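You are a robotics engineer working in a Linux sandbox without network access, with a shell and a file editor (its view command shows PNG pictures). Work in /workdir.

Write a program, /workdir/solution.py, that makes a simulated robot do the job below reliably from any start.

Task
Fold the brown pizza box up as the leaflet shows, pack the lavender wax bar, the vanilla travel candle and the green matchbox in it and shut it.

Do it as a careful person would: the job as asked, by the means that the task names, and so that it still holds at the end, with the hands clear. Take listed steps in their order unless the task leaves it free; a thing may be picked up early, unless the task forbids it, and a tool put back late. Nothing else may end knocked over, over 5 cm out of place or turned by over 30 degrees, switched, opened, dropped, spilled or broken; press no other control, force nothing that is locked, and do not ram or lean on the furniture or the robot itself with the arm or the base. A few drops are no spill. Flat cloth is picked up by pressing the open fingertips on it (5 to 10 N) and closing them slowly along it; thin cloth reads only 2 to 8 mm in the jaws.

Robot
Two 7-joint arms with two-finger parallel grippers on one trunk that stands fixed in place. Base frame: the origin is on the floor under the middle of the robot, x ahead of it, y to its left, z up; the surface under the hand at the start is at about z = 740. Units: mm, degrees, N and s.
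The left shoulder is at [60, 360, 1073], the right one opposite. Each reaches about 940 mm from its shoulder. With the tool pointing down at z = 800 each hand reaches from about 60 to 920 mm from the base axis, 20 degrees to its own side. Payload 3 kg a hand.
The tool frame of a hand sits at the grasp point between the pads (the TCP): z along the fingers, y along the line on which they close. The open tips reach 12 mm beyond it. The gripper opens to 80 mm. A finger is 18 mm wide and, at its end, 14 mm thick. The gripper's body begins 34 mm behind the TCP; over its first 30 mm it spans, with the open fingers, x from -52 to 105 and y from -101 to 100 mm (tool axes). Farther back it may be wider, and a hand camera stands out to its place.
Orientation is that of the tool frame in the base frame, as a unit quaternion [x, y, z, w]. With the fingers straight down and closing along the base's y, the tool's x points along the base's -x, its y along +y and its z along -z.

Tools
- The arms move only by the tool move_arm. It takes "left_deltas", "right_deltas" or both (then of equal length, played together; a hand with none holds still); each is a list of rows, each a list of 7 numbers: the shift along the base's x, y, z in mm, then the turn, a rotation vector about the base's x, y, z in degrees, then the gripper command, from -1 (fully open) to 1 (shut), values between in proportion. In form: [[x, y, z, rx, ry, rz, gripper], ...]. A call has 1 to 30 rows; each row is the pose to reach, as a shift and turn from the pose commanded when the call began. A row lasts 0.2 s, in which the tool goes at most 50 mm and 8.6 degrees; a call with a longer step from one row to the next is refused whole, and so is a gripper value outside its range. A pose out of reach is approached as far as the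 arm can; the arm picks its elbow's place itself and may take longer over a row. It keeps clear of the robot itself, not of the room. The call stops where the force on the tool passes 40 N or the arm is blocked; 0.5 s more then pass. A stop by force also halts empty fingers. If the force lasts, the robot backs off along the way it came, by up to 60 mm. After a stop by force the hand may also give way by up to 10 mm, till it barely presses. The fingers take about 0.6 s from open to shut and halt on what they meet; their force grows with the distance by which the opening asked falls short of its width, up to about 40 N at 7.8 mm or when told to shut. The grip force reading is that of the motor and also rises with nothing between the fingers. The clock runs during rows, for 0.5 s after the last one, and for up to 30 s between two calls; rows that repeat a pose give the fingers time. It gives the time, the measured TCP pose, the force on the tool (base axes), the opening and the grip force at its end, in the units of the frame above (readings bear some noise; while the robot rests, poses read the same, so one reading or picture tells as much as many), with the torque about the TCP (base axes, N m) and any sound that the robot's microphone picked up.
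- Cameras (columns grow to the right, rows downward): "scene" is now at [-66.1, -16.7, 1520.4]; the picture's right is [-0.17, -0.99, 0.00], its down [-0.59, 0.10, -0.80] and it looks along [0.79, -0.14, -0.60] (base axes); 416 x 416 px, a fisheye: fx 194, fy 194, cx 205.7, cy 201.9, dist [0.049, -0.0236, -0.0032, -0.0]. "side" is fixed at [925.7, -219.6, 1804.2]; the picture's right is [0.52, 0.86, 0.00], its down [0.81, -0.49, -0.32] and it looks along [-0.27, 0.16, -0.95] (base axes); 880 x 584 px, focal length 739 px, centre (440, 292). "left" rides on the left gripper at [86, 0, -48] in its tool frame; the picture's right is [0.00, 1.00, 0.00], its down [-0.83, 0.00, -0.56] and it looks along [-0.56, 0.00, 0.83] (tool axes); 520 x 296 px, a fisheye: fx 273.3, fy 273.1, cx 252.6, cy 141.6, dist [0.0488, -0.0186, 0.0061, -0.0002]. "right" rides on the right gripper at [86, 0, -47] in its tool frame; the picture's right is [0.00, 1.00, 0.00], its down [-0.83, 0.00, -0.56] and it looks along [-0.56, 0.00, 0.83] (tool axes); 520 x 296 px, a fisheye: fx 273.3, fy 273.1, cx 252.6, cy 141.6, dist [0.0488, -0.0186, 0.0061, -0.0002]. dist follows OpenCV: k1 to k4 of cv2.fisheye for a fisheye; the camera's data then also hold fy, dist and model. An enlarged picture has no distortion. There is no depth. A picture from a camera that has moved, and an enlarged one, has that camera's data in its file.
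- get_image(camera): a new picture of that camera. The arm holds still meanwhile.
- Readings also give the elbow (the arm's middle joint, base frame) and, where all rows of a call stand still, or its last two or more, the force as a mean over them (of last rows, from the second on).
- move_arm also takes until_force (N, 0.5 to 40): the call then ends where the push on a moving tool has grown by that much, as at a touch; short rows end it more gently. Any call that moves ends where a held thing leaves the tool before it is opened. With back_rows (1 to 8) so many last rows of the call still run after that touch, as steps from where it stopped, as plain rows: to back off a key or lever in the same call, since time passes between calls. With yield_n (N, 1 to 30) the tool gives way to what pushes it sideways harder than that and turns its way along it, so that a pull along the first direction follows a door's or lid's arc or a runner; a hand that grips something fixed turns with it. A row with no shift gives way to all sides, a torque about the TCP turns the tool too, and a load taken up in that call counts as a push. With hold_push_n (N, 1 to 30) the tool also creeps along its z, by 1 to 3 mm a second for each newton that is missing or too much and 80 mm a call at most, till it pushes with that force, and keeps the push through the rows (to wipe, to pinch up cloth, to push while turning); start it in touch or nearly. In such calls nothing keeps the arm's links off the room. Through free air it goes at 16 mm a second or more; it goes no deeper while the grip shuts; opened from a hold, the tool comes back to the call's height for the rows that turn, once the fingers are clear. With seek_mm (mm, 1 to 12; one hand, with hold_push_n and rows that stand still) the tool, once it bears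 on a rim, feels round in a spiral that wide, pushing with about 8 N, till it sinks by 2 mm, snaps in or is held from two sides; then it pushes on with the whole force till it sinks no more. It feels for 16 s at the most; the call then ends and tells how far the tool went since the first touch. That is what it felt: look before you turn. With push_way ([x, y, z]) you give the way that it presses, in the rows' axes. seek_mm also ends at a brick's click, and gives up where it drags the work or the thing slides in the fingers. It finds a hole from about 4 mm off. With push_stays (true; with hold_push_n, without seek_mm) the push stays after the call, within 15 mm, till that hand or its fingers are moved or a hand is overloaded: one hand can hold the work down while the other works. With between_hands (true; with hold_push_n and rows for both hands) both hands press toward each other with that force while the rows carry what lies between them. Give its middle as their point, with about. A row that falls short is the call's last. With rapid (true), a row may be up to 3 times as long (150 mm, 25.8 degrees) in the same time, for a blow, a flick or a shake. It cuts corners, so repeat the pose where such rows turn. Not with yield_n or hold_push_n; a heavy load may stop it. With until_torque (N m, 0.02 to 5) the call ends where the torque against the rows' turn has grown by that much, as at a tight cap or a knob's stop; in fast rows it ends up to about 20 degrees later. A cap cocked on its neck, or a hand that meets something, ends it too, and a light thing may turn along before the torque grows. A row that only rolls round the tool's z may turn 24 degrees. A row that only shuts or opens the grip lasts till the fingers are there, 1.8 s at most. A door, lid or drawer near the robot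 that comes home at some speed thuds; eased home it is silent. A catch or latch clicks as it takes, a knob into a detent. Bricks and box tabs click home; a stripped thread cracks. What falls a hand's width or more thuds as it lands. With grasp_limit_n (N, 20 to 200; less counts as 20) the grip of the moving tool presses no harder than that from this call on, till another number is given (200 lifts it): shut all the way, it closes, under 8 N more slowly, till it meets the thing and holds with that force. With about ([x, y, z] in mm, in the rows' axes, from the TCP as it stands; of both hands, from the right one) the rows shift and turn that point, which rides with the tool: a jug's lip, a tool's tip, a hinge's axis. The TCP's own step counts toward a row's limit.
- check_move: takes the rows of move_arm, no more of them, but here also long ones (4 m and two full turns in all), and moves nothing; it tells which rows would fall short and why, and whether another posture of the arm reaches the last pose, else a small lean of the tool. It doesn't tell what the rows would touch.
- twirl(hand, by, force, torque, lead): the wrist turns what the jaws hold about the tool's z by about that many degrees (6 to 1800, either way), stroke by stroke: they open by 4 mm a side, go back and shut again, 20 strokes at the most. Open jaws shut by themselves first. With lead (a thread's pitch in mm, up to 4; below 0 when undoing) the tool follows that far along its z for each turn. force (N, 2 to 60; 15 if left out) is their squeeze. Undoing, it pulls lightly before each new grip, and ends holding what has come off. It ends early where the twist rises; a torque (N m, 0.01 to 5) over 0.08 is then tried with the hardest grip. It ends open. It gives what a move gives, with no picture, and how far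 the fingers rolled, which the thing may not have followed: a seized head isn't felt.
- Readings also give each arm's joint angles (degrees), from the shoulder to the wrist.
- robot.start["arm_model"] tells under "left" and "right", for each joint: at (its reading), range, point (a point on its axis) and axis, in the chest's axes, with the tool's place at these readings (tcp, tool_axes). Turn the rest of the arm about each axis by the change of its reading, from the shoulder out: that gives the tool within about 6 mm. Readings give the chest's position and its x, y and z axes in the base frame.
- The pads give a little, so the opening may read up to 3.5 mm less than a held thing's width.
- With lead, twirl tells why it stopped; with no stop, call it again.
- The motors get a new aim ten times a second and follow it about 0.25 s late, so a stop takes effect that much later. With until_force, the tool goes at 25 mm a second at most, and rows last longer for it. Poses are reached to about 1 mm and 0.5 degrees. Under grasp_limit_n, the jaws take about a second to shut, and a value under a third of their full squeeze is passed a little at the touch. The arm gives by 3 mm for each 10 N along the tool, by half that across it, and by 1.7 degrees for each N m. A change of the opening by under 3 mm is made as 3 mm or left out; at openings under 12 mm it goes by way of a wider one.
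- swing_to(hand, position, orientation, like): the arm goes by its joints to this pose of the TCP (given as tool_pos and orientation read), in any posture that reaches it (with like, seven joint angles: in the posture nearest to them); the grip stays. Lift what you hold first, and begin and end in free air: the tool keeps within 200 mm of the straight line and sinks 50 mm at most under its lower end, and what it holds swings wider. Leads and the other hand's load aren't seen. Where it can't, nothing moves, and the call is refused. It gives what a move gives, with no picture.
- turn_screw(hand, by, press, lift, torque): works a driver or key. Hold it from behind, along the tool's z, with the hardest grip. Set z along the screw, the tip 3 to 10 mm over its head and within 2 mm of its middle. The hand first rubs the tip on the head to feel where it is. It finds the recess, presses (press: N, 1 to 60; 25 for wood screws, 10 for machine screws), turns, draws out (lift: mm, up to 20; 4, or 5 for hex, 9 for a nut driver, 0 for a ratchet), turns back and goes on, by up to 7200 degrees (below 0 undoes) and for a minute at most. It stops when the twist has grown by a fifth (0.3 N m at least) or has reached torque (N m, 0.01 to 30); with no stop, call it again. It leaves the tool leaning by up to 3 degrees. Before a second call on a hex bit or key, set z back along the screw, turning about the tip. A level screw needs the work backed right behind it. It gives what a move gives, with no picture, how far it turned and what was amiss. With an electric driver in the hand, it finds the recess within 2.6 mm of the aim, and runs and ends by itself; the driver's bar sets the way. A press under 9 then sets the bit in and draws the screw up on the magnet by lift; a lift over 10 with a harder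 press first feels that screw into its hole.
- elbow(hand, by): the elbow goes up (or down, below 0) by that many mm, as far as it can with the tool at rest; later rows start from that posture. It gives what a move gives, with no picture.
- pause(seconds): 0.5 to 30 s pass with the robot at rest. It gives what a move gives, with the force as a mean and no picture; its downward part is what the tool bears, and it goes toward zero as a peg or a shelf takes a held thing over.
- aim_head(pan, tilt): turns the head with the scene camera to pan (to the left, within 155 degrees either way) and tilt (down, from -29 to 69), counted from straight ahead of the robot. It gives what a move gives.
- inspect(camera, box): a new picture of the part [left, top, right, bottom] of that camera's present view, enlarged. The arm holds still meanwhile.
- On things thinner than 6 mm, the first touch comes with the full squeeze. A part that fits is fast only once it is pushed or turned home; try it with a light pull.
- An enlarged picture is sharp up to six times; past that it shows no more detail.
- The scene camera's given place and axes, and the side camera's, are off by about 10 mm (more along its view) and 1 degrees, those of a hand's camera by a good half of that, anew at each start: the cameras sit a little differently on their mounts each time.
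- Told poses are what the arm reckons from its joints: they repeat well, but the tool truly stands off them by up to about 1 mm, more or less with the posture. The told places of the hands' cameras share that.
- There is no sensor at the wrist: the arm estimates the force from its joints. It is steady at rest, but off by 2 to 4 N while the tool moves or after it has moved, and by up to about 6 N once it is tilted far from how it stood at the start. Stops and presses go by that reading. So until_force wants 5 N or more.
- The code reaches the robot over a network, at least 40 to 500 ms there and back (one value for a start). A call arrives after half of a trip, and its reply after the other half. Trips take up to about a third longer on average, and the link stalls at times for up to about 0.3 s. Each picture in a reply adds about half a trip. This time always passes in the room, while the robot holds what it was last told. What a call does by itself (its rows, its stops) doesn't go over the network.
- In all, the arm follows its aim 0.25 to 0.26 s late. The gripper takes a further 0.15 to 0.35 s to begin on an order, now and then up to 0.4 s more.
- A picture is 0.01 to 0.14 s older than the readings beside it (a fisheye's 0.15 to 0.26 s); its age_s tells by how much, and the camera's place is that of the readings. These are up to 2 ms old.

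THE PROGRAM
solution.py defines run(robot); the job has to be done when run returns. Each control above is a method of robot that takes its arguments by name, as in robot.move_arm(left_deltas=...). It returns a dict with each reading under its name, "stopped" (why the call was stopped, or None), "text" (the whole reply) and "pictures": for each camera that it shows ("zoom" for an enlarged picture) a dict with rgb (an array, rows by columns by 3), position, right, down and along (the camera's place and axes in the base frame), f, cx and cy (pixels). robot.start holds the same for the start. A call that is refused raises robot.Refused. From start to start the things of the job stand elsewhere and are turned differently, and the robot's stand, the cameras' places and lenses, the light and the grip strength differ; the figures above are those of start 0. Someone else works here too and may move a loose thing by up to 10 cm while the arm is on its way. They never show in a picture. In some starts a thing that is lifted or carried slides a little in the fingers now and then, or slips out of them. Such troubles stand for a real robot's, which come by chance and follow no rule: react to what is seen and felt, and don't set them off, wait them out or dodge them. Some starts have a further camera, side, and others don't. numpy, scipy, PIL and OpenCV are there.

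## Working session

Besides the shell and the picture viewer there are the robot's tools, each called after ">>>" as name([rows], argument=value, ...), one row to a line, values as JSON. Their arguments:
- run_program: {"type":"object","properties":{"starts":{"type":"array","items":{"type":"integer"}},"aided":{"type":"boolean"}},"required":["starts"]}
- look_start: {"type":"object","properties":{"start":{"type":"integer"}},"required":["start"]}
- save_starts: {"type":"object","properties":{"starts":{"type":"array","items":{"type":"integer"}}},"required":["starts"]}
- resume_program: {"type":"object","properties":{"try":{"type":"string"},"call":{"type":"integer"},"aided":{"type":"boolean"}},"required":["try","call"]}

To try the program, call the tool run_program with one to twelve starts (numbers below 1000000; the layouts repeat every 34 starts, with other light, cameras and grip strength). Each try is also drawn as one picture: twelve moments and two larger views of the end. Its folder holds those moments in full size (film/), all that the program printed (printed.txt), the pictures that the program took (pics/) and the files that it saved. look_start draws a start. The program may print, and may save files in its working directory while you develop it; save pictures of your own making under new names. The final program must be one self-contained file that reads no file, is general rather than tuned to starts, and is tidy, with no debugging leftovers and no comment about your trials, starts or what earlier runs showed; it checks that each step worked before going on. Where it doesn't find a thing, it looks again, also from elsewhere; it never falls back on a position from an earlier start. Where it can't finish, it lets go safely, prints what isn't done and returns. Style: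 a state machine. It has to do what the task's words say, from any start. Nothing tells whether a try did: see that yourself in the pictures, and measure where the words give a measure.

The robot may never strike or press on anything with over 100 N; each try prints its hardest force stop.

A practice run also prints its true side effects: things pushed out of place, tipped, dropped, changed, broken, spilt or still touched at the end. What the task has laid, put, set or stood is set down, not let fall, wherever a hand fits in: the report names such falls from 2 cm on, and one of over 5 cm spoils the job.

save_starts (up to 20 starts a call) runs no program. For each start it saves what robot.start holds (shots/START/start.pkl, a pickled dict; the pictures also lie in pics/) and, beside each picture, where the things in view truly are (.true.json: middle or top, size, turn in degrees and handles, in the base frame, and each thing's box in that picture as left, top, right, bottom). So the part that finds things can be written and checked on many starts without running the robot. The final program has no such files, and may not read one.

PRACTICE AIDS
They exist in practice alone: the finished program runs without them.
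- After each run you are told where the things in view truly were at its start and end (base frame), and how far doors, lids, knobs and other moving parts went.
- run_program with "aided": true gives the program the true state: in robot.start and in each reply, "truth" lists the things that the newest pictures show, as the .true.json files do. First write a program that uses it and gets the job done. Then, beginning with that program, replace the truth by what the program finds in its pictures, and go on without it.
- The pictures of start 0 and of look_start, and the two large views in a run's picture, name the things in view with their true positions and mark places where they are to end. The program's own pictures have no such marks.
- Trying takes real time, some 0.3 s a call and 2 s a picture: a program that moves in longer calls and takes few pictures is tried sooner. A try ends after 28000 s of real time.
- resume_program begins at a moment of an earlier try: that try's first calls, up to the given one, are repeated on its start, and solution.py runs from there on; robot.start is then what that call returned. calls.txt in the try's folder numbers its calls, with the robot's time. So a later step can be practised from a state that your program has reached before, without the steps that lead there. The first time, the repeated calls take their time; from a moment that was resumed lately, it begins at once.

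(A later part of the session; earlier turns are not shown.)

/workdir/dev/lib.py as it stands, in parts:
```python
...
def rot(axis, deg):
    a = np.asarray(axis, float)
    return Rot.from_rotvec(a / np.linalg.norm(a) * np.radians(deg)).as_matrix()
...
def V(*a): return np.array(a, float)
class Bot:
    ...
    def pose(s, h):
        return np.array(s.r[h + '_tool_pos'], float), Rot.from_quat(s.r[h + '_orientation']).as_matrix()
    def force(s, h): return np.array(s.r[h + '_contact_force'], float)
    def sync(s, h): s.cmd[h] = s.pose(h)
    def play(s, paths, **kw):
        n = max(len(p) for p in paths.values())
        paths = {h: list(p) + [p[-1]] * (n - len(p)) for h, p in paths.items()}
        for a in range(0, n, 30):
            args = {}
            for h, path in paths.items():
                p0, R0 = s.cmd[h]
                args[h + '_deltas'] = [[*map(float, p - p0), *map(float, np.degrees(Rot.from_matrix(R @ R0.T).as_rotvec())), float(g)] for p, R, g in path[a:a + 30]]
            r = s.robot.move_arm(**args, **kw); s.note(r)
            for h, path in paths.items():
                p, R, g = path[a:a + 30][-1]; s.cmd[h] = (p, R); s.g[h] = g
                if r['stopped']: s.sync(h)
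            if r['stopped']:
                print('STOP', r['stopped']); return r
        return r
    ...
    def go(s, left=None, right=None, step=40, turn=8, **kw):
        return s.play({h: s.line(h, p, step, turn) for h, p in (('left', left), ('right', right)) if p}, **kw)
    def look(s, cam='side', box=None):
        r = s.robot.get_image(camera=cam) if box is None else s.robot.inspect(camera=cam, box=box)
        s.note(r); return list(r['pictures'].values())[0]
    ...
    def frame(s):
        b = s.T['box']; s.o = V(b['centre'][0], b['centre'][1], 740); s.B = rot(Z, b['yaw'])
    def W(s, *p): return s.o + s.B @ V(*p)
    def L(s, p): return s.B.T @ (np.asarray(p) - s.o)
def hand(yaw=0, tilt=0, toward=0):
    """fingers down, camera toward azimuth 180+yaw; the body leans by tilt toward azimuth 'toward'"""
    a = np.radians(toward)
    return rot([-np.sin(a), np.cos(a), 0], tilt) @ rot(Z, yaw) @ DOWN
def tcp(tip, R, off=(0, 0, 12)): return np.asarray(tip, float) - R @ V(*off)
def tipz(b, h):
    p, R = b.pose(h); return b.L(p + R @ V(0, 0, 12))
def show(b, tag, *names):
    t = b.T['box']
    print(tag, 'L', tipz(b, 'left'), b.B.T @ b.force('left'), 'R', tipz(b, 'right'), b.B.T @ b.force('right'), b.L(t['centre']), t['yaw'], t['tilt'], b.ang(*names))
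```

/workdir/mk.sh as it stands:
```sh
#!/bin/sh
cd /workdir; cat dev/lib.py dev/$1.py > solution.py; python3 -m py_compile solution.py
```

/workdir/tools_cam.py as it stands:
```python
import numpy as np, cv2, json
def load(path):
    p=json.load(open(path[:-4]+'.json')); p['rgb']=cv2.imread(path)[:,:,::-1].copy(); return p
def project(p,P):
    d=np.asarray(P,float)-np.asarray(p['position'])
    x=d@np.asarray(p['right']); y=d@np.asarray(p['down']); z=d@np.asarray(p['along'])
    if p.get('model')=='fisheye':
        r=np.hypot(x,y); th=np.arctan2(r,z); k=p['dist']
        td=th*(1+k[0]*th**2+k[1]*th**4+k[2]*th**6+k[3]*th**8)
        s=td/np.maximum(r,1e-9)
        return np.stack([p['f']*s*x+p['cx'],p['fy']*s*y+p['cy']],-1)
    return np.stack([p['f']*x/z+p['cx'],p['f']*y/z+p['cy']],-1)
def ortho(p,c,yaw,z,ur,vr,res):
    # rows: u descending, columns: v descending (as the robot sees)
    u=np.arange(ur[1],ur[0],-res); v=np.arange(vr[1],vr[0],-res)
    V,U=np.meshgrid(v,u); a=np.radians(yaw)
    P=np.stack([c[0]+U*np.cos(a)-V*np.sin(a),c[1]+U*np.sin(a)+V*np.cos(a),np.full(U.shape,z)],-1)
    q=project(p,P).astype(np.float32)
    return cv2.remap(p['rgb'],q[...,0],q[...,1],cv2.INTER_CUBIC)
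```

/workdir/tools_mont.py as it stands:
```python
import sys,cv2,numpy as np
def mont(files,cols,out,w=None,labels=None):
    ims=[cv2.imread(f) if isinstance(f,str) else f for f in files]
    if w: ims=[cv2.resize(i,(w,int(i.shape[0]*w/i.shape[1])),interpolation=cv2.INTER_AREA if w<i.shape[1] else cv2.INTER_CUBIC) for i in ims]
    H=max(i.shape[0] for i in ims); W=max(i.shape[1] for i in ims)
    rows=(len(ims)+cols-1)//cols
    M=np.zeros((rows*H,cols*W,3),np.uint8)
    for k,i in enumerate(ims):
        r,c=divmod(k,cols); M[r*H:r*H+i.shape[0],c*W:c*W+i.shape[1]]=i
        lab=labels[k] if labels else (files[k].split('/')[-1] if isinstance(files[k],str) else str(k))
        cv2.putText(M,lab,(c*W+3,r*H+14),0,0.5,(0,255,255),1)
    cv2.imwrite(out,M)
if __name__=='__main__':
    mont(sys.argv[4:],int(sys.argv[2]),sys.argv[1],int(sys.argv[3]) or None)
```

>>> run_program(starts=[28], aided=true)

```text
start 28: the program ran to its end; ended at 102 s after 30 calls; force stops 1, the hardest at 40 N; side effects: none; picture: runs/013_start28/film.png
truly, at the start (base frame, mm): brown pizza box middle [598.0, 5.0, 741.0], turned 0.0 degrees; lavender wax bar middle [671.0, -320.0, 749.0], turned -143.0 degrees; brown pizza box inside top [598.0, 7.0, 743.0], turned 0.0 degrees; vanilla travel candle middle [507.0, -354.0, 751.0], turned -128.0 degrees; green matchbox middle [715.0, -224.0, 748.0], turned -108.0 degrees; brown pizza box left side middle [493.0, 4.0, 741.0], turned to 0.0 degrees (shut 90.0, open 0.0); brown pizza box left back ear middle [492.0, 114.0, 741.0], turned to 0.0 degrees (shut 90.0, open 0.0); brown pizza box back wall middle [598.0, 116.0, 741.0], turned to -0.0 degrees (shut 90.0, open 0.0); brown pizza box left front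 ear middle [493.0, -108.0, 741.0], turned to -0.0 degrees (shut 90.0, open 0.0); brown pizza box left lid wing middle [501.0, 224.0, 741.0], turned to 0.0 degrees (shut 90.0, open 0.0); brown pizza box front wall middle [599.0, -106.0, 741.0], turned to -0.0 degrees (shut 90.0, open 0.0); brown pizza box lid middle [597.0, 221.0, 741.0], turned to 0.0 degrees (shut 90.0, open 0.0); brown pizza box wall top middle [599.0, -133.0, 741.0], turned to -0.0 degrees (shut 90.0, open 0.0); brown pizza box right side middle [704.0, 6.0, 741.0], turned to 0.0 degrees (shut 90.0, open 0.0); brown pizza box right back ear middle [703.0, 116.0, 741.0], turned to 0.0 degrees (shut 90.0, open 0.0); brown pizza box inner wall middle [599.0, -160.0, 741.0], turned to 0.0 degrees (shut 90.0, open 0.0)
truly, at the end (base frame, mm): brown pizza box middle [609.0, 8.0, 741.0], turned 3.0 degrees; lavender wax bar middle [671.0, -320.0, 749.0], turned -143.0 degrees; brown pizza box inside top [609.0, 10.0, 743.0], turned 3.0 degrees; vanilla travel candle middle [507.0, -354.0, 751.0], turned -128.0 degrees; green matchbox middle [715.0, -224.0, 748.0], turned -108.0 degrees; brown pizza box left side middle [503.0, 3.0, 742.0], turned to 0.7 degrees (shut 90.0, open 0.0); brown pizza box front wall middle [614.0, -103.0, 742.0], turned to 0.0 degrees (shut 90.0, open 0.0); brown pizza box left front ear middle [509.0, -110.0, 742.0], turned to 0.0 degrees (shut 90.0, open 0.0); brown pizza box back wall middle [603.0, 119.0, 742.0], turned to 0.0 degrees (shut 90.0, open 0.0); brown pizza box wall top middle [616.0, -130.0, 742.0], turned to -0.0 degrees (shut 90.0, open 0.0); brown pizza box right side middle [714.0, 13.0, 742.0], turned to 0.1 degrees (shut 90.0, open 0.0); brown pizza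 box inner wall middle [617.0, -157.0, 742.0], turned to -0.0 degrees (shut 90.0, open 0.0); brown pizza box right back ear middle [709.0, 123.0, 742.0], turned to 0.1 degrees (shut 90.0, open 0.0); brown pizza box left back ear middle [498.0, 113.0, 742.0], turned to 0.2 degrees (shut 90.0, open 0.0); brown pizza box right front ear middle [720.0, -99.0, 742.0], turned to 0.0 degrees (shut 90.0, open 0.0); brown pizza box lid middle [598.0, 224.0, 742.0], turned to -0.0 degrees (shut 90.0, open 0.0)
truly, parts that move: brown pizza box left side turns from 90 (shut) to 0 (open) degrees: 0 at the start, 0 to 0.7 on the way, 0.7 at the end; brown pizza box left back ear turns from 90 (shut) to 0 (open) degrees: 0 at the start, 0 to 0.2 on the way, 0.2 at the end; brown pizza box back wall turns from 90 (shut) to 0 (open) degrees: -0 at the start, -0 to 0.1 on the way, 0 at the end; brown pizza box left front ear turns from 90 (shut) to 0 (open) degrees: -0 at the start, -0 to -0 on the way, 0 at the end; brown pizza box left lid wing turns from 90 (shut) to 0 (open) degrees: 0 at the start, 0 to 0 on the way, 0 at the end; brown pizza box front wall turns from 90 (shut) to 0 (open) degrees: -0 at the start, -0 to -0 on the way, 0 at the end; brown pizza box lid turns from 90 (shut) to 0 (open) degrees: 0 at the start, -0.1 to 0 on the way, -0 at the end; brown pizza box wall top turns from 90 (shut) to 0 (open) degrees: -0 at the start, -0 to -0 on the way, -0 at the end
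STOP stopped in row 4 (left hand): the force on the tool passed its limit at 40 N (the readings are from after the stop); the commanded pose is now the measured one
pre L [23.6 29.9  7.3] [0.  1.6 2.4] R [-83.7 -50.5   3. ] [ 0.4 -0.3 -0.8] [6. 1. 1.] 1.0 0 
up 55 L [24.1 30.6  7.4] [2.9 0.5 2.8] R [-60.7 -49.4  39.8] [-1.7 -1.2 -1.4] [11.  3.  1.] 3.0 0 left side=1
  rel L [23.9 30.5  7.4] [2.2 0.3 3. ] R [-82.  -49.8  11.3] [ 0.1  0.1 -1.1] [11.  3.  1.] 3.0 0 left side=1
up 70 L [23.9 30.5  7.4] [2.3 0.4 2.9] R [-50.6 -49.5  42.1] [-1.   0.2 -2. ] [11.  3.  1.] 3.0 0 left side=1
  rel L [23.9 30.5  7.4] [2.5 0.1 2.6] R [-79.3 -49.8  22.9] [ 0.2 -1.3  0. ] [11.  3.  1.] 3.0 0 left side=1
up 90 L [23.9 30.5  7.4] [2.  0.4 3. ] R [-33.9 -50.   40. ] [-2.  -0.5  0.5] [11.  3.  1.] 3.0 0 left side=1
  rel L [23.9 30.5  7.4] [2.6 0.  2.2] R [-71.1 -50.2  35.3] [ 1.1 -0.9  0.2] [11.  3.  1.] 3.0 0 left side=1
up 110 L [23.9 30.5  7.4] [1.8 0.3 2.9] R [-21.1 -49.6  37.6] [-0.6 -0.8 -0.6] [11.  3.  1.] 3.0 0 left side=1
  rel L [23.9 30.5  7.4] [2.2 0.1 2.7] R [-58.1 -49.9  39.4] [ 1.1 -0.7  1. ] [11.  3.  1.] 3.0 0 left side=1
up 125 L [23.9 30.5  7.4] [1.9 0.3 2.8] R [-12.1 -49.8  33.4] [-0.9 -1.1  0.4] [11.  3.  1.] 3.0 0 left side=1
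  rel L [23.9 30.5  7.4] [1.8 0.2 2.6] R [-45.9 -49.7  38.3] [1.5 0.3 0.3] [11.  3.  1.] 3.0 0 left side=1
up 140 L [23.9 30.5  7.4] [1.9 0.3 2.8] R [ -4.1 -49.8  26.5] [-0.6  0.1 -1.2] [11.  3.  1.] 3.0 0 left side=1
  rel L [23.9 30.5  7.4] [2.2 0.3 2.5] R [-35.8 -50.1  36.2] [-0.7  0.2  0. ] [11.  3.  1.] 3.0 0 left side=1
0.7
0.7
0.7
0.7
stop L [24.  30.4  7. ] [-4.6  2.3 23.3] R [-36.  -49.8  36.7] [-0.9 -0.2 -0.1] [11.  3.  1.] 3.0 0 
p L [24.  30.4  7. ] [-4.8  2.3 23.5] R [-36.  -49.8  36.7] [-1.1 -0.1 -0.1] [11.  3.  1.] 3.0 0 
p L [24.1 30.4  7. ] [-4.5  2.2 23.4] R [-35.9 -49.8  36.7] [-1.  -0.1 -0.2] [11.  3.  1.] 3.0 0 
free 20 30 40 L [24.2 30.4 51.7] [-0.4 -0.1 -0.8] R [-35.5 -49.8  36.3] [-0.9  0.  -0.1] [11.  3.  1.] 3.0 0 
[ 0.   0.2 -0.4]
```

```bash
cd /workdir; python3 - <<'E'
s=open('dev/lib.py').read()
s=s.replace("""                if r['stopped']: s.sync(h)
            if r['stopped']:
                print('STOP', r['stopped']); return r""","""            if r['stopped']:
                s.sync('left'); s.sync('right')
                print('STOP', r['stopped'][:75]); return r""")
open('dev/lib.py','w').write(s)
E
cat > dev/e5.py <<'E'
def run(robot):
    b = Bot(robot); b.frame()
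    # left pins the lid, right slides on the base / the table with various leans
    RL = b.B @ hand(-90, 0, 90)
    b.go(left=[(tcp(b.W(0, 200, 60), RL), RL, -1), (tcp(b.W(0, 200, 8), RL),)], right=[(b.W(0, -60, 120), b.B @ hand(90), 1)])
    def pin(): b.go(left=[(tcp(b.W(0, 200, -5), RL),)], step=3)
    pin()
    for where, v0, z in (('card', -40, 3), ('table', -250, 0)):
        for yaw, tilt, toward, g in ((90, 0, 0, 1), (90, 0, 0, -1), (90, 15, -90, 1), (90, 25, 90, -1), (90, 4, 180, -1)):
            if where == 'card' and toward == 90: yaw, toward = -90 + 180, -90; tilt = 20
            R = b.B @ hand(yaw, tilt, toward)
            low = 8.75 * np.sin(np.radians(tilt)) if toward != 180 else 53 * np.sin(np.radians(tilt))
            u0 = -20
            b.go(right=[(tcp(b.W(u0, v0, 60), R), R, g), (tcp(b.W(u0, v0, z + low + 4), R),)])
            b.go(right=[(tcp(b.W(u0, v0, z + low - 4), R),)], step=3)
            out = f'{where} {tilt} {toward} {g}: {b.B.T @ b.force("right")}'
            for d in (12, 24, 12, 0):
                r = b.go(right=[(tcp(b.W(u0, v0 - d, z + low - 4), R),)], step=4)
                out += f' | {b.B.T @ b.force("right")} {tipz(b, "right")[1] - v0 + d:.1f}'
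                if r['stopped']: pin()
            print(out, b.L(b.T['box']['centre']))
            b.go(right=[(tcp(b.W(u0, v0, 60), R),)])
E
./mk.sh e5
```

```text
(no output)
```

>>> run_program(starts=[28], aided=true)

```text
start 28: the program ran to its end; ended at 105 s after 82 calls; force stops 10, the hardest at 40 N; side effects: order box lid is still touched; picture: runs/014_start28/film.png
truly, at the start (base frame, mm): brown pizza box middle [598.0, 5.0, 741.0], turned 0.0 degrees; lavender wax bar middle [671.0, -320.0, 749.0], turned -143.0 degrees; brown pizza box inside top [598.0, 7.0, 743.0], turned 0.0 degrees; vanilla travel candle middle [507.0, -354.0, 751.0], turned -128.0 degrees; green matchbox middle [715.0, -224.0, 748.0], turned -108.0 degrees; brown pizza box left side middle [493.0, 4.0, 741.0], turned to 0.0 degrees (shut 90.0, open 0.0); brown pizza box left back ear middle [492.0, 114.0, 741.0], turned to 0.0 degrees (shut 90.0, open 0.0); brown pizza box back wall middle [598.0, 116.0, 741.0], turned to -0.0 degrees (shut 90.0, open 0.0); brown pizza box left front ear middle [493.0, -108.0, 741.0], turned to -0.0 degrees (shut 90.0, open 0.0); brown pizza box left lid wing middle [501.0, 224.0, 741.0], turned to 0.0 degrees (shut 90.0, open 0.0); brown pizza box front wall middle [599.0, -106.0, 741.0], turned to -0.0 degrees (shut 90.0, open 0.0); brown pizza box lid middle [597.0, 221.0, 741.0], turned to 0.0 degrees (shut 90.0, open 0.0); brown pizza box wall top middle [599.0, -133.0, 741.0], turned to -0.0 degrees (shut 90.0, open 0.0); brown pizza box right side middle [704.0, 6.0, 741.0], turned to 0.0 degrees (shut 90.0, open 0.0); brown pizza box right back ear middle [703.0, 116.0, 741.0], turned to 0.0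 degrees (shut 90.0, open 0.0); brown pizza box inner wall middle [599.0, -160.0, 741.0], turned to 0.0 degrees (shut 90.0, open 0.0)
truly, at the end (base frame, mm): brown pizza box middle [600.0, 5.0, 742.0], turned 0.0 degrees; lavender wax bar middle [671.0, -320.0, 749.0], turned -143.0 degrees; brown pizza box inside top [600.0, 7.0, 743.0], turned 0.0 degrees; vanilla travel candle middle [507.0, -354.0, 751.0], turned -128.0 degrees; green matchbox middle [715.0, -224.0, 748.0], turned -108.0 degrees; brown pizza box lid middle [599.0, 221.0, 741.0], turned to 0.1 degrees (shut 90.0, open 0.0); brown pizza box back wall middle [600.0, 116.0, 741.0], turned to -0.1 degrees (shut 90.0, open 0.0); brown pizza box right lid wing middle [695.0, 225.0, 742.0], turned to 0.2 degrees (shut 90.0, open 0.0); brown pizza box left lid wing middle [503.0, 224.0, 742.0], turned to 0.2 degrees (shut 90.0, open 0.0); brown pizza box inner wall middle [602.0, -160.0, 742.0], turned to -0.0 degrees (shut 90.0, open 0.0); brown pizza box lid flap middle [598.0, 322.0, 741.0], turned to 0.1 degrees (shut 90.0, open 0.0); brown pizza box wall top middle [601.0, -133.0, 742.0], turned to -0.0 degrees (shut 90.0, open 0.0); brown pizza box right back ear middle [705.0, 116.0, 742.0], turned to 0.0 degrees (shut 90.0, open 0.0); brown pizza box left back ear middle [494.0, 114.0, 742.0], turned to 0.0 degrees (shut 90.0, open 0.0); brown pizza box front wall middle [601.0, -106.0, 742.0], turned to 0.1 degrees (shut 90.0, open 0.0); brown pizza box left front ear middle [496.0, -108.0, 742.0], turned to 0.0 degrees (shut 90.0, open 0.0)
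truly, parts that move: brown pizza box left side turns from 90 (shut) to 0 (open) degrees: 0 at the start, 0 to 0 on the way, 0 at the end; brown pizza box left back ear turns from 90 (shut) to 0 (open) degrees: 0 at the start, 0 to 0 on the way, 0 at the end; brown pizza box back wall turns from 90 (shut) to 0 (open) degrees: -0 at the start, -0.1 to -0 on the way, -0.1 at the end; brown pizza box left front ear turns from 90 (shut) to 0 (open) degrees: -0 at the start, -0 to -0 on the way, 0 at the end; brown pizza box left lid wing turns from 90 (shut) to 0 (open) degrees: 0 at the start, 0 to 0.2 on the way, 0.2 at the end; brown pizza box front wall turns from 90 (shut) to 0 (open) degrees: -0 at the start, -0 to 0.1 on the way, 0.1 at the end; brown pizza box lid turns from 90 (shut) to 0 (open) degrees: 0 at the start, 0 to 0.1 on the way, 0.1 at the end; brown pizza box wall top turns from 90 (shut) to 0 (open) degrees: -0 at the start, -0 to -0 on the way, -0 at the end
STOP stopped in row 3 (right hand): the force on the tool passed its limit at 40
card 0 0 1: [-2.7 -2.7  8. ] | [-2.3  4.5  5.8] 3.4 | [-1.2  4.5  6.2] 3.5 | [-1.6 -8.5  8.2] -2.5 | [ 0.3 -0.7 -0.3] -7.6 [1. 0. 2.]
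STOP stopped in row 3 (right hand): the force on the tool passed its limit at 40
card 0 0 -1: [-6.3 -4.  12.2] | [-2.4  6.3  8.8] 3.9 | [-0.3  5.5  8.6] 3.5 | [ 0.4 -9.4 13.1] -3.0 | [-0.8 -0.7  0.6] -10.2 [1. 0. 1.]
STOP stopped in row 3 (right hand): the force on the tool passed its limit at 40
card 15 -90 1: [-3.1  0.6  8.7] | [-0.8  8.2  9. ] 4.2 | [-0.8  7.7  8.1] 4.8 | [-1.1 -6.8  9.7] -2.4 | [-0.2  0.8  0. ] -9.2 [2. 0. 1.]
card 20 -90 -1: [-3.   0.6  9.4] | [-0.1  8.6 10.1] 2.7 | [-0.8  8.4 11.1] 3.2 | [-0.8 -3.8 10.3] -3.8 | [-1.8 -5.6 11.2] -3.0 [2. 0. 1.]
card 4 180 -1: [-0.6 -0.9  7. ] | [0.4 5.9 5.2] 2.2 | [0.1 6.6 3.9] 2.8 | [ 0.2 -8.9  8. ] -4.6 | [ 0.4 -8.3  8.8] -4.8 [2. 0. 1.]
table 0 0 1: [-3.8 -0.7 11.6] | [-2.1 10.3 10.1] 3.8 | [-2.  11.9 10.2] 4.4 | [ -2.7 -10.5  10.5] -6.5 | [-1.2 -9.9 12.2] -5.6 [2. 0. 2.]
STOP stopped in row 3 (right hand): the force on the tool passed its limit at 40
STOP stopped in row 6 (right hand): the force on the tool passed its limit at 40
STOP stopped in row 3 (right hand): the force on the tool passed its limit at 40
table 0 0 -1: [-3.6  0.3 11.6] | [-0.5  1.1  0.5] 8.2 | [-0.6 -1.   2.3] 6.4 | [-2.9 -5.2  9.5] -1.7 | [ 0.1 -0.6  0.6] -10.1 [2. 0. 1.]
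STOP stopped in row 4 (right hand): the force on the tool passed its limit at 40
STOP stopped in row 5 (right hand): the force on the tool passed its limit at 40
STOP stopped in row 4 (right hand): the force on the tool passed its limit at 40
table 15 -90 1: [-4.   0.5 10.4] | [ 0.5  0.9 -1.3] 6.4 | [-0.1 -0.2  0.2] 5.1 | [ -3.9 -10.5  10.5] -4.7 | [-0.5 -0.3  0.3] -8.1 [3. 0. 2.]
STOP stopped in row 3 (right hand): the force on the tool passed its limit at 40
table 25 90 -1: [-7.1 -1.7 11.8] | [-1.6  7.8  8.4] 5.9 | [ 0.  -0.1 -0.3] 12.1 | [-4.3 -2.2 11.7] 0.1 | [ -1.5 -11.1  12.4] -4.9 [2. 0. 2.]
table 4 180 -1: [-5.1  0.8 11.5] | [-1.7  9.3  9.1] 4.5 | [-2.3  9.2  9. ] 4.1 | [ -1.  -10.4   9.5] -4.4 | [ -1.2 -10.4   9.3] -4.0 [2. 0. 2.]
```

```bash
cd /workdir
python3 - <<'E'
import sys; sys.path.insert(0,'/workdir')
from tools_cam import *
from tools_mont import mont
ims=[];lab=[]
for s in range(34):
    p=load(f'/workdir/shots/{s}/pics/000_side.png')
    im=ortho(p,[0,0],0,741,(380,1050),(-650,550),3.4)
    ims.append(np.ascontiguousarray(im[:,:,::-1])); lab.append(str(s))
mont(ims,5,'/workdir/v/a.png',None,lab)
E
```

```text
(no output)
```

View /workdir/v/a.png

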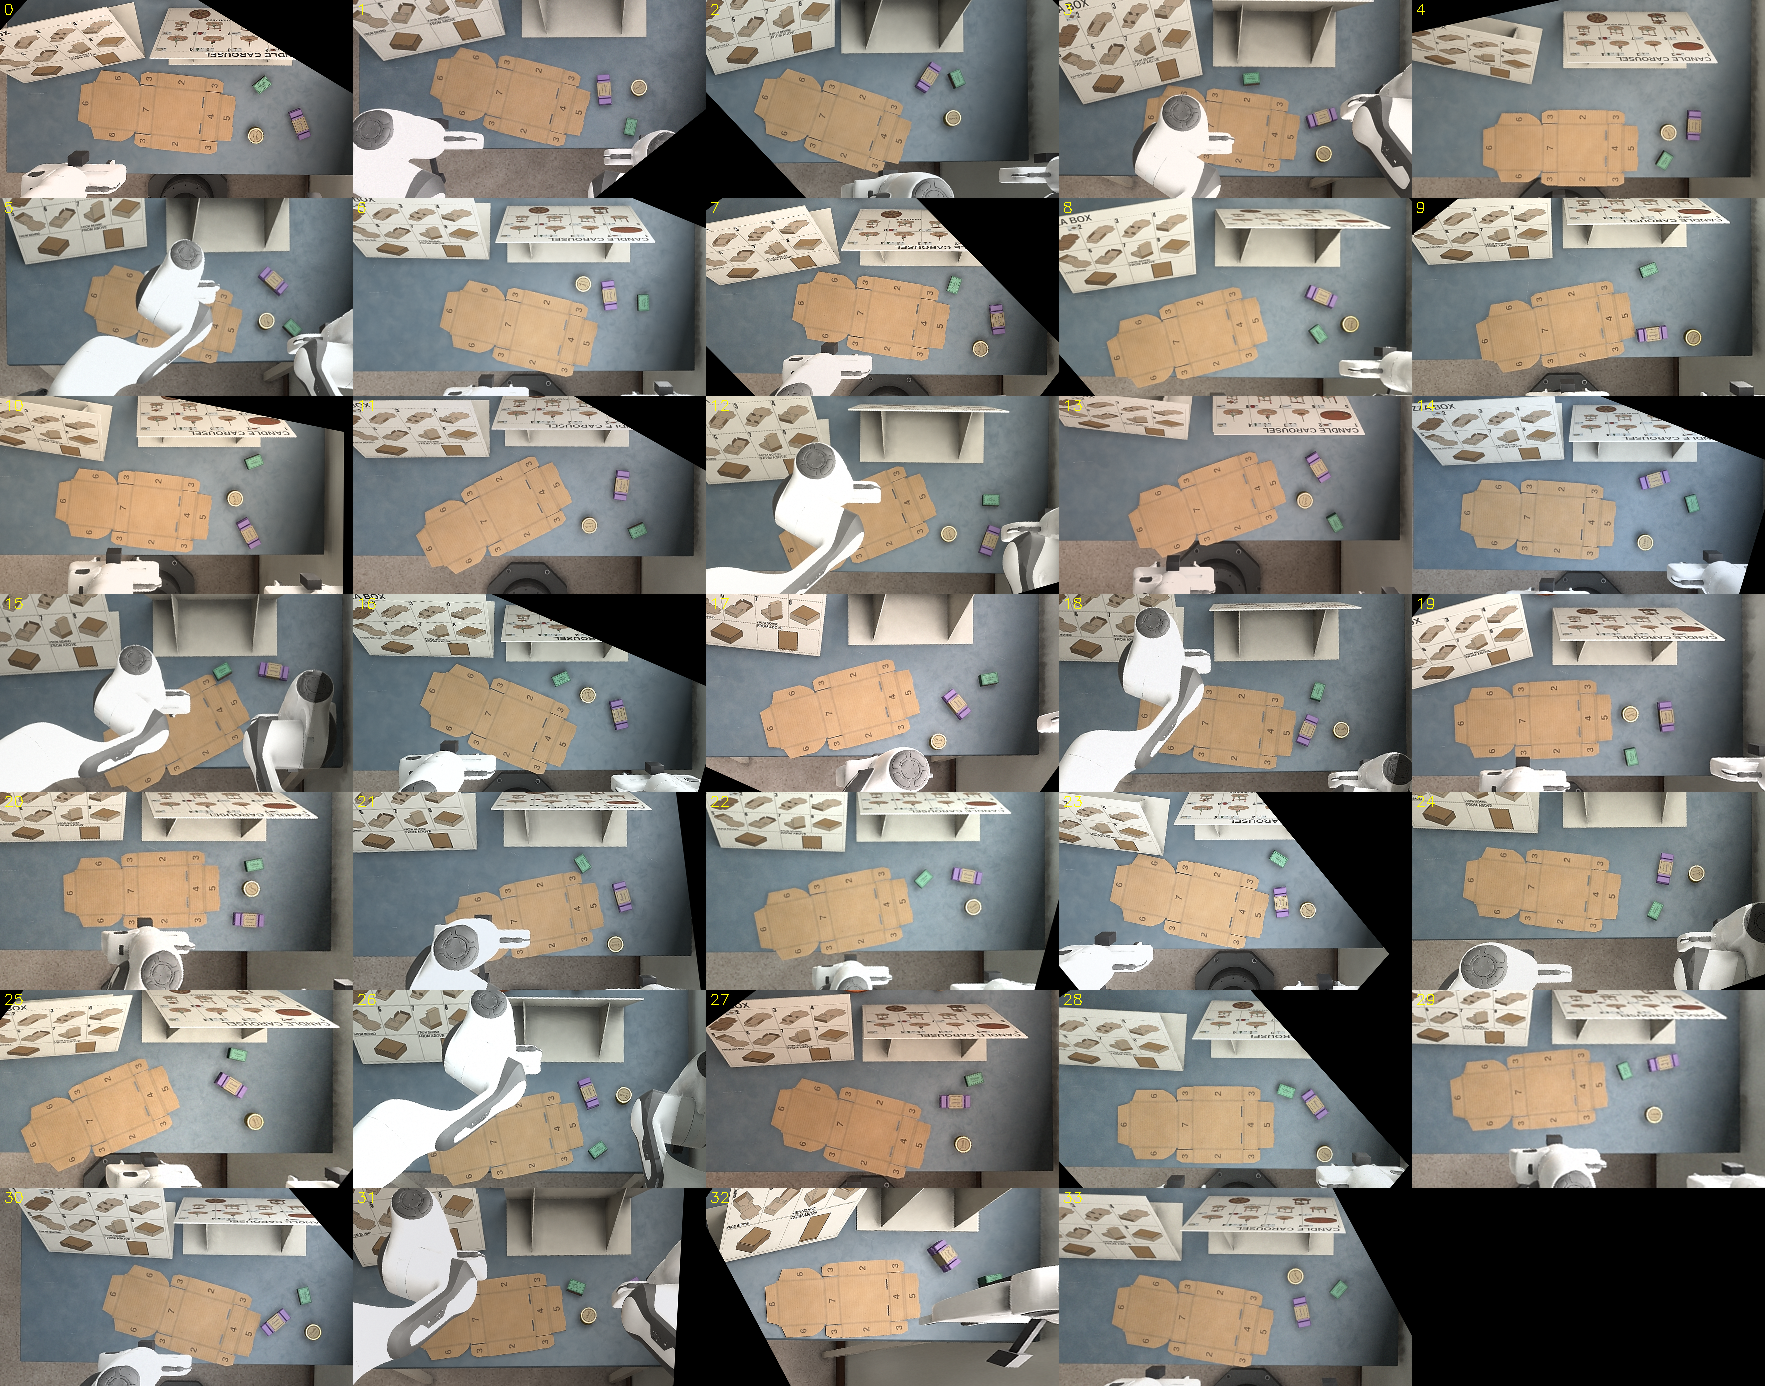

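```bash
cd /workdir
cat >> dev/lib.py <<'E'
def H(az, tilt=0, toward=0): return hand(az - 180, tilt, toward)
E
cat > dev/e6.py <<'E'
def trial(b, mode, z0, pre):
    b.frame()
    RL = b.B @ H(180)
    if mode == 'pad': RR = b.B @ H(270, 4, 0); g = -1; d = 40
    elif mode == 'back': RR = b.B @ H(270); g = 1; d = -13
    else: RR = b.B @ H(360); g = 1; d = -8.75
    off = (b.B.T @ RR).T @ V(1, 0, 0); off = np.round(off) * d + V(0, 0, 12)
    v = 0
    def P(u, z): return (tcp(b.W(u, v, z), RR, off), RR, g)
    def Q(du, z): return (tcp(b.W(-62 + du, 0, z), RL), RL, -1)
    b.go(left=[Q(0, 30)], right=[P(136, 30)])
    b.go(left=[Q(0, 8), Q(0, -3)], right=[P(133, 5), P(131, z0)], step=5)
    b.go(left=[Q(pre / 2, -3)], right=[P(129.6 - pre / 2, z0)], step=3)
    def pad():
        p, R = b.pose('right'); return b.L(p + R @ V(*off))
    s = f'{mode} {z0} {pre}: pad {pad()} F {b.B.T @ b.force("right")} hold {b.B.T @ b.force("left")} box {b.L(b.T["box"]["centre"])[0]:.0f}'
    pts = []
    for i in (1, 2):
        a = np.radians(20 * i / 2)
        pts.append(P(81.5 - pre / 2 + 48.1 * np.cos(a), 0.5 + 48 * np.sin(a)))
    b.go(right=pts)
    s += f' | up {pad()} F {b.B.T @ b.force("right")} ang {b.T["right side"]["now"]}'
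    print(s)
    b.go(right=[P(129.6 - pre / 2, 5), P(138, 5), P(138, 30)], left=[Q(pre / 2, -3), Q(0, -3), Q(0, 10)], step=10)
def run(robot):
    b = Bot(robot); b.frame()
    RL = b.B @ H(180)
    b.go(left=[(tcp(b.W(0, 60, 60), RL), RL, -1), (tcp(b.W(0, 60, 8), RL),)])
    b.go(left=[(tcp(b.W(0, 60, 0), RL),)], step=3)
    show(b, 'press')
    b.go(left=[(tcp(b.W(-45, 80, 0), RL),)], step=8)
    show(b, 'drag')
    for a in (15, 0):
        R2 = rot(Z, a) @ RL
        b.go(left=[(tcp(b.W(-45, 80, 0), R2), R2)], turn=4)
        show(b, 'turn')
    b.go(left=[(tcp(b.W(-45, 80, 60), RL),)])
    b.look('side'); b.frame()
    b.go(left=[(tcp(b.W(-62, 0, 60), RL),)], right=[(b.W(140, -50, 120), b.B @ H(270))])
    for a in [('pad', 0.5, 10), ('back', 0.5, 10), ('side', 0.5, 10), ('pad', 0.5, 7), ('back', 0.5, 14), ('side', 0.5, 14), ('pad', 1.5, 10), ('back', -0.5, 10), ('side', -0.5, 10)]:
        trial(b, *a)
E
./mk.sh e6
```

```text
(no output)
```

>>> run_program(starts=[28], aided=true)

```text
start 28: the program ran to its end; ended at 84 s after 53 calls; force stops 3, the hardest at 40 N; side effects: whirl leaflet was pushed out of place; picture: runs/015_start28/film.png
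truly, at the start (base frame, mm): brown pizza box middle [598.0, 5.0, 741.0], turned 0.0 degrees; lavender wax bar middle [671.0, -320.0, 749.0], turned -143.0 degrees; brown pizza box inside top [598.0, 7.0, 743.0], turned 0.0 degrees; vanilla travel candle middle [507.0, -354.0, 751.0], turned -128.0 degrees; green matchbox middle [715.0, -224.0, 748.0], turned -108.0 degrees; brown pizza box left side middle [493.0, 4.0, 741.0], turned to 0.0 degrees (shut 90.0, open 0.0); brown pizza box left back ear middle [492.0, 114.0, 741.0], turned to 0.0 degrees (shut 90.0, open 0.0); brown pizza box back wall middle [598.0, 116.0, 741.0], turned to -0.0 degrees (shut 90.0, open 0.0); brown pizza box left front ear middle [493.0, -108.0, 741.0], turned to -0.0 degrees (shut 90.0, open 0.0); brown pizza box left lid wing middle [501.0, 224.0, 741.0], turned to 0.0 degrees (shut 90.0, open 0.0); brown pizza box front wall middle [599.0, -106.0, 741.0], turned to -0.0 degrees (shut 90.0, open 0.0); brown pizza box lid middle [597.0, 221.0, 741.0], turned to 0.0 degrees (shut 90.0, open 0.0); brown pizza box wall top middle [599.0, -133.0, 741.0], turned to -0.0 degrees (shut 90.0, open 0.0); brown pizza box right side middle [704.0, 6.0, 741.0], turned to 0.0 degrees (shut 90.0, open 0.0); brown pizza box right back ear middle [703.0, 116.0, 741.0], turned to 0.0 degrees (shut 90.0, open 0.0); brown pizza box inner wall middle [599.0, -160.0, 741.0], turned to 0.0 degrees (shut 90.0, open 0.0)
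truly, at the end (base frame, mm): brown pizza box middle [601.0, 16.0, 741.0], turned 7.0 degrees; lavender wax bar middle [671.0, -320.0, 749.0], turned -143.0 degrees; brown pizza box inside top [601.0, 17.0, 743.0], turned 7.0 degrees; vanilla travel candle middle [507.0, -354.0, 751.0], turned -128.0 degrees; green matchbox middle [715.0, -224.0, 748.0], turned -108.0 degrees; brown pizza box left side middle [496.0, 3.0, 741.0], turned to -0.0 degrees (shut 90.0, open 0.0); brown pizza box right side middle [706.0, 28.0, 742.0], turned to 0.0 degrees (shut 90.0, open 0.0); brown pizza box right front ear middle [719.0, -83.0, 742.0], turned to 0.5 degrees (shut 90.0, open 0.0); brown pizza box left back ear middle [483.0, 113.0, 742.0], turned to 1.1 degrees (shut 90.0, open 0.0); brown pizza box left front ear middle [510.0, -108.0, 742.0], turned to 1.1 degrees (shut 90.0, open 0.0); brown pizza box front wall middle [614.0, -94.0, 742.0], turned to 0.2 degrees (shut 90.0, open 0.0); brown pizza box back wall middle [588.0, 126.0, 741.0], turned to -0.0 degrees (shut 90.0, open 0.0); brown pizza box wall top middle [617.0, -121.0, 742.0], turned to -0.0 degrees (shut 90.0, open 0.0); brown pizza box right back ear middle [693.0, 138.0, 742.0], turned to 0.7 degrees (shut 90.0, open 0.0); brown pizza box inner wall middle [621.0, -148.0, 742.0], turned to -0.0 degrees (shut 90.0, open 0.0); carousel leaflet middle [923.0, -97.0, 873.0], turned 84.0 degrees
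truly, parts that move: brown pizza box left side turns from 90 (shut) to 0 (open) degrees: 0 at the start, 0 to 0.2 on the way, -0 at the end; brown pizza box left back ear turns from 90 (shut) to 0 (open) degrees: 0 at the start, 0 to 1.1 on the way, 1.1 at the end; brown pizza box back wall turns from 90 (shut) to 0 (open) degrees: -0 at the start, -0 to 0.1 on the way, -0 at the end; brown pizza box left front ear turns from 90 (shut) to 0 (open) degrees: -0 at the start, -0 to 1.1 on the way, 1.1 at the end; brown pizza box left lid wing turns from 90 (shut) to 0 (open) degrees: 0 at the start, 0 to 0.1 on the way, 0.1 at the end; brown pizza box front wall turns from 90 (shut) to 0 (open) degrees: -0 at the start, -0 to 0.3 on the way, 0.2 at the end; brown pizza box lid turns from 90 (shut) to 0 (open) degrees: 0 at the start, 0 to 0 on the way, -0 at the end; brown pizza box wall top turns from 90 (shut) to 0 (open) degrees: -0 at the start, -0 to -0 on the way, -0 at the end
press L [ 0.7 59.5  3.4] [-3.6  1.5 11. ] R [ -52.8 -384.6  266.8] [-0.2 -0.5 -0.2] [0. 0. 1.] 0.0 0 
drag L [-42.9  78.7   3.7] [4.8 0.5 9.3] R [ -52.6 -384.6  266.6] [ 0.  -0.5 -0.2] [-18.   6.   1.] 0.0 0 
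turn L [-42.9  79.5   3.7] [ 1.2  1.4 10.9] R [ -52.6 -384.5  266.7] [ 0.4 -0.2 -0.1] [-19.   7.   1.] 1.0 0 
turn L [-44.1  78.8   3.4] [ 1.2 -0.1  9. ] R [ -52.7 -384.7  266.7] [ 0.4 -0.2 -0.1] [-22.   6.   1.] 0.0 0 
STOP stopped in row 2 (left hand): the arm was blocked (hand on something outsid
pad 0.5 10: pad [157.  -27.7  48.6] F [-0.6 -0.3  0.2] hold [2.1 0.2 0.6] box 1 | up [156.9 -27.6  48.5] F [-0.6 -0.2  0.3] ang 0.1
STOP stopped in row 3 (left hand): the force on the tool passed its limit at 40 
back 0.5 10: pad [149.3 -28.9  10.3] F [ 0.1 -0.2  1. ] hold [-3.1  1.6  6.5] box 3 | up [139.8 -17.2  10.3] F [ 0.1 -1.1 -0.7] ang 0.1
side 0.5 10: pad [146.1 -17.2   0.4] F [ 8.6  1.  10.5] hold [-4.5  4.2 15.3] box 4 | up [139.  -17.7   9.7] F [ 0.3 -0.2 -0.1] ang 0.2
STOP stopped in row 2 (left hand): the arm was blocked (arm near the other arm);
pad 0.5 7: pad [164.9   7.6  22.9] F [ 0.4 -0.5  1.2] hold [-0.5  2.9  1.4] box 0 | up [165.1   7.3  22.8] F [ 0.2 -0.5  1.2] ang 0.2
back 0.5 14: pad [174.8 -24.5   4.3] F [ 0.  -0.5 -1.1] hold [-6.9  0.1 16.3] box 6 | up [171.8 -24.9  20.7] F [ 0.   1.1 -0.7] ang 0.2
side 0.5 14: pad [173.6 -20.7   4.6] F [-0.6  0.5 -0.5] hold [-7.4 -0.5 16.3] box 5 | up [170.8 -20.4  20.4] F [ 0.9  0.8 -0.7] ang 0.2
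STOP stopped in row 2 (left hand): the arm was blocked (hand on something outsid
pad 1.5 10: pad [172.4   8.3   7.8] F [-1.  -0.9 -0.3] hold [1.2 0.2 2.3] box 1 | up [172.5   8.1   7.8] F [-1.  -1.1 -1. ] ang 0.2
STOP stopped in row 5 (right hand): the force on the tool passed its limit at 40
STOP stopped in row 11 (left hand): the force on the tool passed its limit at 40
back -0.5 10: pad [161.  -14.2   0.5] F [0. 0. 1.] hold [ 0.  -0.2  1.3] box 22 | up [153.  -12.3   2.7] F [ 0.5 -1.1 -0.2] ang 0.0
STOP stopped in row 3 (left hand): the arm was blocked (arm near the other arm);
side -0.5 10: pad [160.4 -27.7  13.2] F [-1.4  0.4 -0.3] hold [-0.3  1.2  2.3] box 0 | up [159.5 -26.7  13.2] F [-0.8 -0.  -0.3] ang 0.0
STOP stopped in row 2 (left hand): the arm was blocked (arm near the other arm);
```

```bash
cd /workdir
cat > dev/e7.py <<'E'
def run(robot):
    b = Bot(robot); b.frame()
    def st(tag):
        t = b.T['box']; return f'{tag} tip {tipz(b, "left")} F {b.B.T @ b.force("left")} box {b.L(t["centre"])[:2]} {t["yaw"]}'
    for tilt, z, step in ((0, 1.5, 3), (0, -3, 3), (20, 1, 3), (20, 1, 12), (0, -1, 12)):
        b.frame()
        RL = b.B @ H(90, tilt, 90)
        b.go(left=[(tcp(b.W(0, 60, 60), RL), RL, -1), (tcp(b.W(0, 60, 11), RL),)])
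        b.go(left=[(tcp(b.W(0, 60, z), RL),)], step=3)
        print(st(f'{tilt} {z} {step}'))
        for u, v, a in ((25, 60, 0), (25, 85, 0), (25, 85, 10), (25, 85, 0), (0, 60, 0)):
            R2 = rot(Z, a) @ RL
            b.go(left=[(tcp(b.W(u, v, z), R2), R2)], step=step, turn=step)
            print('   ', st(f'{u} {v} {a}'))
        b.go(left=[(tcp(b.W(0, 60, 30), RL),)])
E
./mk.sh e7
```

```text
(no output)
```

>>> run_program(starts=[28], aided=true)

```text
start 28: the program crashed; ended at 51 s after 29 calls; force stops 0; side effects: order box is still touched; picture: runs/016_start28/film.png
truly, at the start (base frame, mm): brown pizza box middle [598.0, 5.0, 741.0], turned 0.0 degrees; lavender wax bar middle [671.0, -320.0, 749.0], turned -143.0 degrees; brown pizza box inside top [598.0, 7.0, 743.0], turned 0.0 degrees; vanilla travel candle middle [507.0, -354.0, 751.0], turned -128.0 degrees; green matchbox middle [715.0, -224.0, 748.0], turned -108.0 degrees; brown pizza box left side middle [493.0, 4.0, 741.0], turned to 0.0 degrees (shut 90.0, open 0.0); brown pizza box left back ear middle [492.0, 114.0, 741.0], turned to 0.0 degrees (shut 90.0, open 0.0); brown pizza box back wall middle [598.0, 116.0, 741.0], turned to -0.0 degrees (shut 90.0, open 0.0); brown pizza box left front ear middle [493.0, -108.0, 741.0], turned to -0.0 degrees (shut 90.0, open 0.0); brown pizza box left lid wing middle [501.0, 224.0, 741.0], turned to 0.0 degrees (shut 90.0, open 0.0); brown pizza box front wall middle [599.0, -106.0, 741.0], turned to -0.0 degrees (shut 90.0, open 0.0); brown pizza box lid middle [597.0, 221.0, 741.0], turned to 0.0 degrees (shut 90.0, open 0.0); brown pizza box wall top middle [599.0, -133.0, 741.0], turned to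 -0.0 degrees (shut 90.0, open 0.0); brown pizza box right side middle [704.0, 6.0, 741.0], turned to 0.0 degrees (shut 90.0, open 0.0); brown pizza box right back ear middle [703.0, 116.0, 741.0], turned to 0.0 degrees (shut 90.0, open 0.0); brown pizza box inner wall middle [599.0, -160.0, 741.0], turned to 0.0 degrees (shut 90.0, open 0.0)
truly, at the end (base frame, mm): brown pizza box middle [628.0, 24.0, 741.0], turned 0.0 degrees; lavender wax bar middle [671.0, -320.0, 749.0], turned -143.0 degrees; brown pizza box inside top [628.0, 26.0, 743.0], turned 0.0 degrees; vanilla travel candle middle [507.0, -354.0, 751.0], turned -128.0 degrees; green matchbox middle [715.0, -224.0, 748.0], turned -108.0 degrees; brown pizza box back wall middle [628.0, 135.0, 741.0], turned to 0.1 degrees (shut 90.0, open 0.0); brown pizza box right back ear middle [734.0, 134.0, 742.0], turned to 0.3 degrees (shut 90.0, open 0.0); brown pizza box left back ear middle [523.0, 135.0, 742.0], turned to 0.4 degrees (shut 90.0, open 0.0); brown pizza box right side middle [734.0, 24.0, 742.0], turned to 0.4 degrees (shut 90.0, open 0.0); brown pizza box left side middle [522.0, 25.0, 742.0], turned to 0.3 degrees (shut 90.0, open 0.0); brown pizza box lid middle [628.0, 241.0, 742.0], turned to -0.1 degrees (shut 90.0, open 0.0); brown pizza box front wall middle [628.0, -86.0, 742.0], turned to 0.2 degrees (shut 90.0, open 0.0); brown pizza box right lid wing middle [724.0, 244.0, 742.0], turned to 0.1 degrees (shut 90.0, open 0.0); brown pizza box left lid wing middle [533.0, 244.0, 742.0], turned to 0.0 degrees (shut 90.0, open 0.0); brown pizza box wall top middle [628.0, -114.0, 742.0], turned to 0.0 degrees (shut 90.0, open 0.0); brown pizza box right front ear middle [733.0,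 -88.0, 742.0], turned to -0.0 degrees (shut 90.0, open 0.0)
truly, parts that move: brown pizza box left side turns from 90 (shut) to 0 (open) degrees: 0 at the start, 0 to 0.3 on the way, 0.3 at the end; brown pizza box left back ear turns from 90 (shut) to 0 (open) degrees: 0 at the start, 0 to 0.4 on the way, 0.4 at the end; brown pizza box back wall turns from 90 (shut) to 0 (open) degrees: -0 at the start, -0 to 0.1 on the way, 0.1 at the end; brown pizza box left front ear turns from 90 (shut) to 0 (open) degrees: -0 at the start, -0 to -0 on the way, -0 at the end; brown pizza box left lid wing turns from 90 (shut) to 0 (open) degrees: 0 at the start, 0 to 0 on the way, 0 at the end; brown pizza box front wall turns from 90 (shut) to 0 (open) degrees: -0 at the start, -0 to 0.2 on the way, 0.2 at the end; brown pizza box lid turns from 90 (shut) to 0 (open) degrees: 0 at the start, -0.1 to 0 on the way, -0.1 at the end; brown pizza box wall top turns from 90 (shut) to 0 (open) degrees: -0 at the start, -0 to -0 on the way, 0 at the end
0 1.5 3 tip [ 0.1 59.8  3.6] F [-1.   0.5  5.8] box [0. 0.] 0.0
    25 60 0 tip [24.7 60.1  3.5] F [-1.9  0.8  6.5] box [13.  0.] 0.0
    25 85 0 tip [25.  84.5  3.6] F [ 0.  -3.7  5.3] box [15. 16.] 1.0
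    25 85 10 tip [25.4 85.6  3.5] F [ 0.2 -0.3  7.3] box [17. 16.] 2.0
    25 85 0 tip [25.2 85.1  3.5] F [1.9 1.1 6.7] box [16. 16.] 1.0
    0 60 0 tip [ 0.7 60.6  3.6] F [2.4 2.7 9.2] box [ 2. -2.] 1.0
0 -3 3 tip [ 0.4 60.5  3.4] F [-5.3  3.1 17.3] box [-0. -1.] 1.0
    25 60 0 tip [24.9 58.3  3.7] F [-6.1  0.5 12.7] box [22.  -2.4] 1.0
    25 85 0 tip [26.2 81.4  3.3] F [ 0.6 -5.9 14. ] box [23.3 18.6] 1.0
    25 85 10 tip [26.8 85.4  3.5] F [ 2.6  3.3 13.4] box [26.3 19.5] 3.0
    25 85 0 tip [26.8 83.5  3.6] F [-1.4 -1.  14.3] box [24.3 19.6] 1.0
    0 60 0 tip [ 3.4 61.6  3.5] F [ 5.   3.5 12.7] box [ 4.  -1.1] 0.0
20 1 3 tip [-0.  60.2  6.2] F [-2.8  2.3 11.5] box [0. 0.] 0.0
    25 60 0 tip [24.6 59.7  6.3] F [-5.5  0.6 12.3] box [22. -1.] 0.0
    25 85 0 tip [26.1 82.3  6.3] F [ 1.3 -5.7 10.8] box [23. 22.] 0.0
    25 85 10 tip [27.2 85.7  6.2] F [-0.1  2.1 11.8] box [26. 22.] 2.0
    25 85 0 tip [26.  84.   6.4] F [-1.2 -3.2 14.5] box [23. 24.] 0.0
    0 60 0 tip [ 3.  61.7  6.3] F [ 4.   5.2 10.3] box [3. 2.] 0.0
20 1 12 tip [-0.1 60.   6.4] F [-3.2  2.1 10.6] box [1. 0.] 0.0
    25 60 0 tip [24.2 59.   6.3] F [-4.6  0.1 12.4] box [21. -1.] 0.0
    25 85 0 tip [26.1 81.9  6.6] F [ 0.8 -4.8  9.9] box [23. 20.] 0.0
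Traceback (most recent call last):
  File "solution.py", line 88, in run
    b.go(left=[(tcp(b.W(u, v, z), R2), R2)], step=step, turn=step)
    ~~~~^^^^^^^^^^^^^^^^^^^^^^^^^^^^^^^^^^^^^^^^^^^^^^^^^^^^^^^^^^
  File "solution.py", line 55, in go
    return s.play({h: s.line(h, p, step, turn) for h, p in (('left', left), ('right', right)) if p}, **kw)
           ~~~~~~^^^^^^^^^^^^^^^^^^^^^^^^^^^^^^^^^^^^^^^^^^^^^^^^^^^^^^^^^^^^^^^^^^^^^^^^^^^^^^^^^^^^^^^^^
  File "solution.py", line 36, in play
    r = s.robot.move_arm(**args, **kw); s.note(r)
Refused: row 1 steps farther than a row can; nothing moved
```

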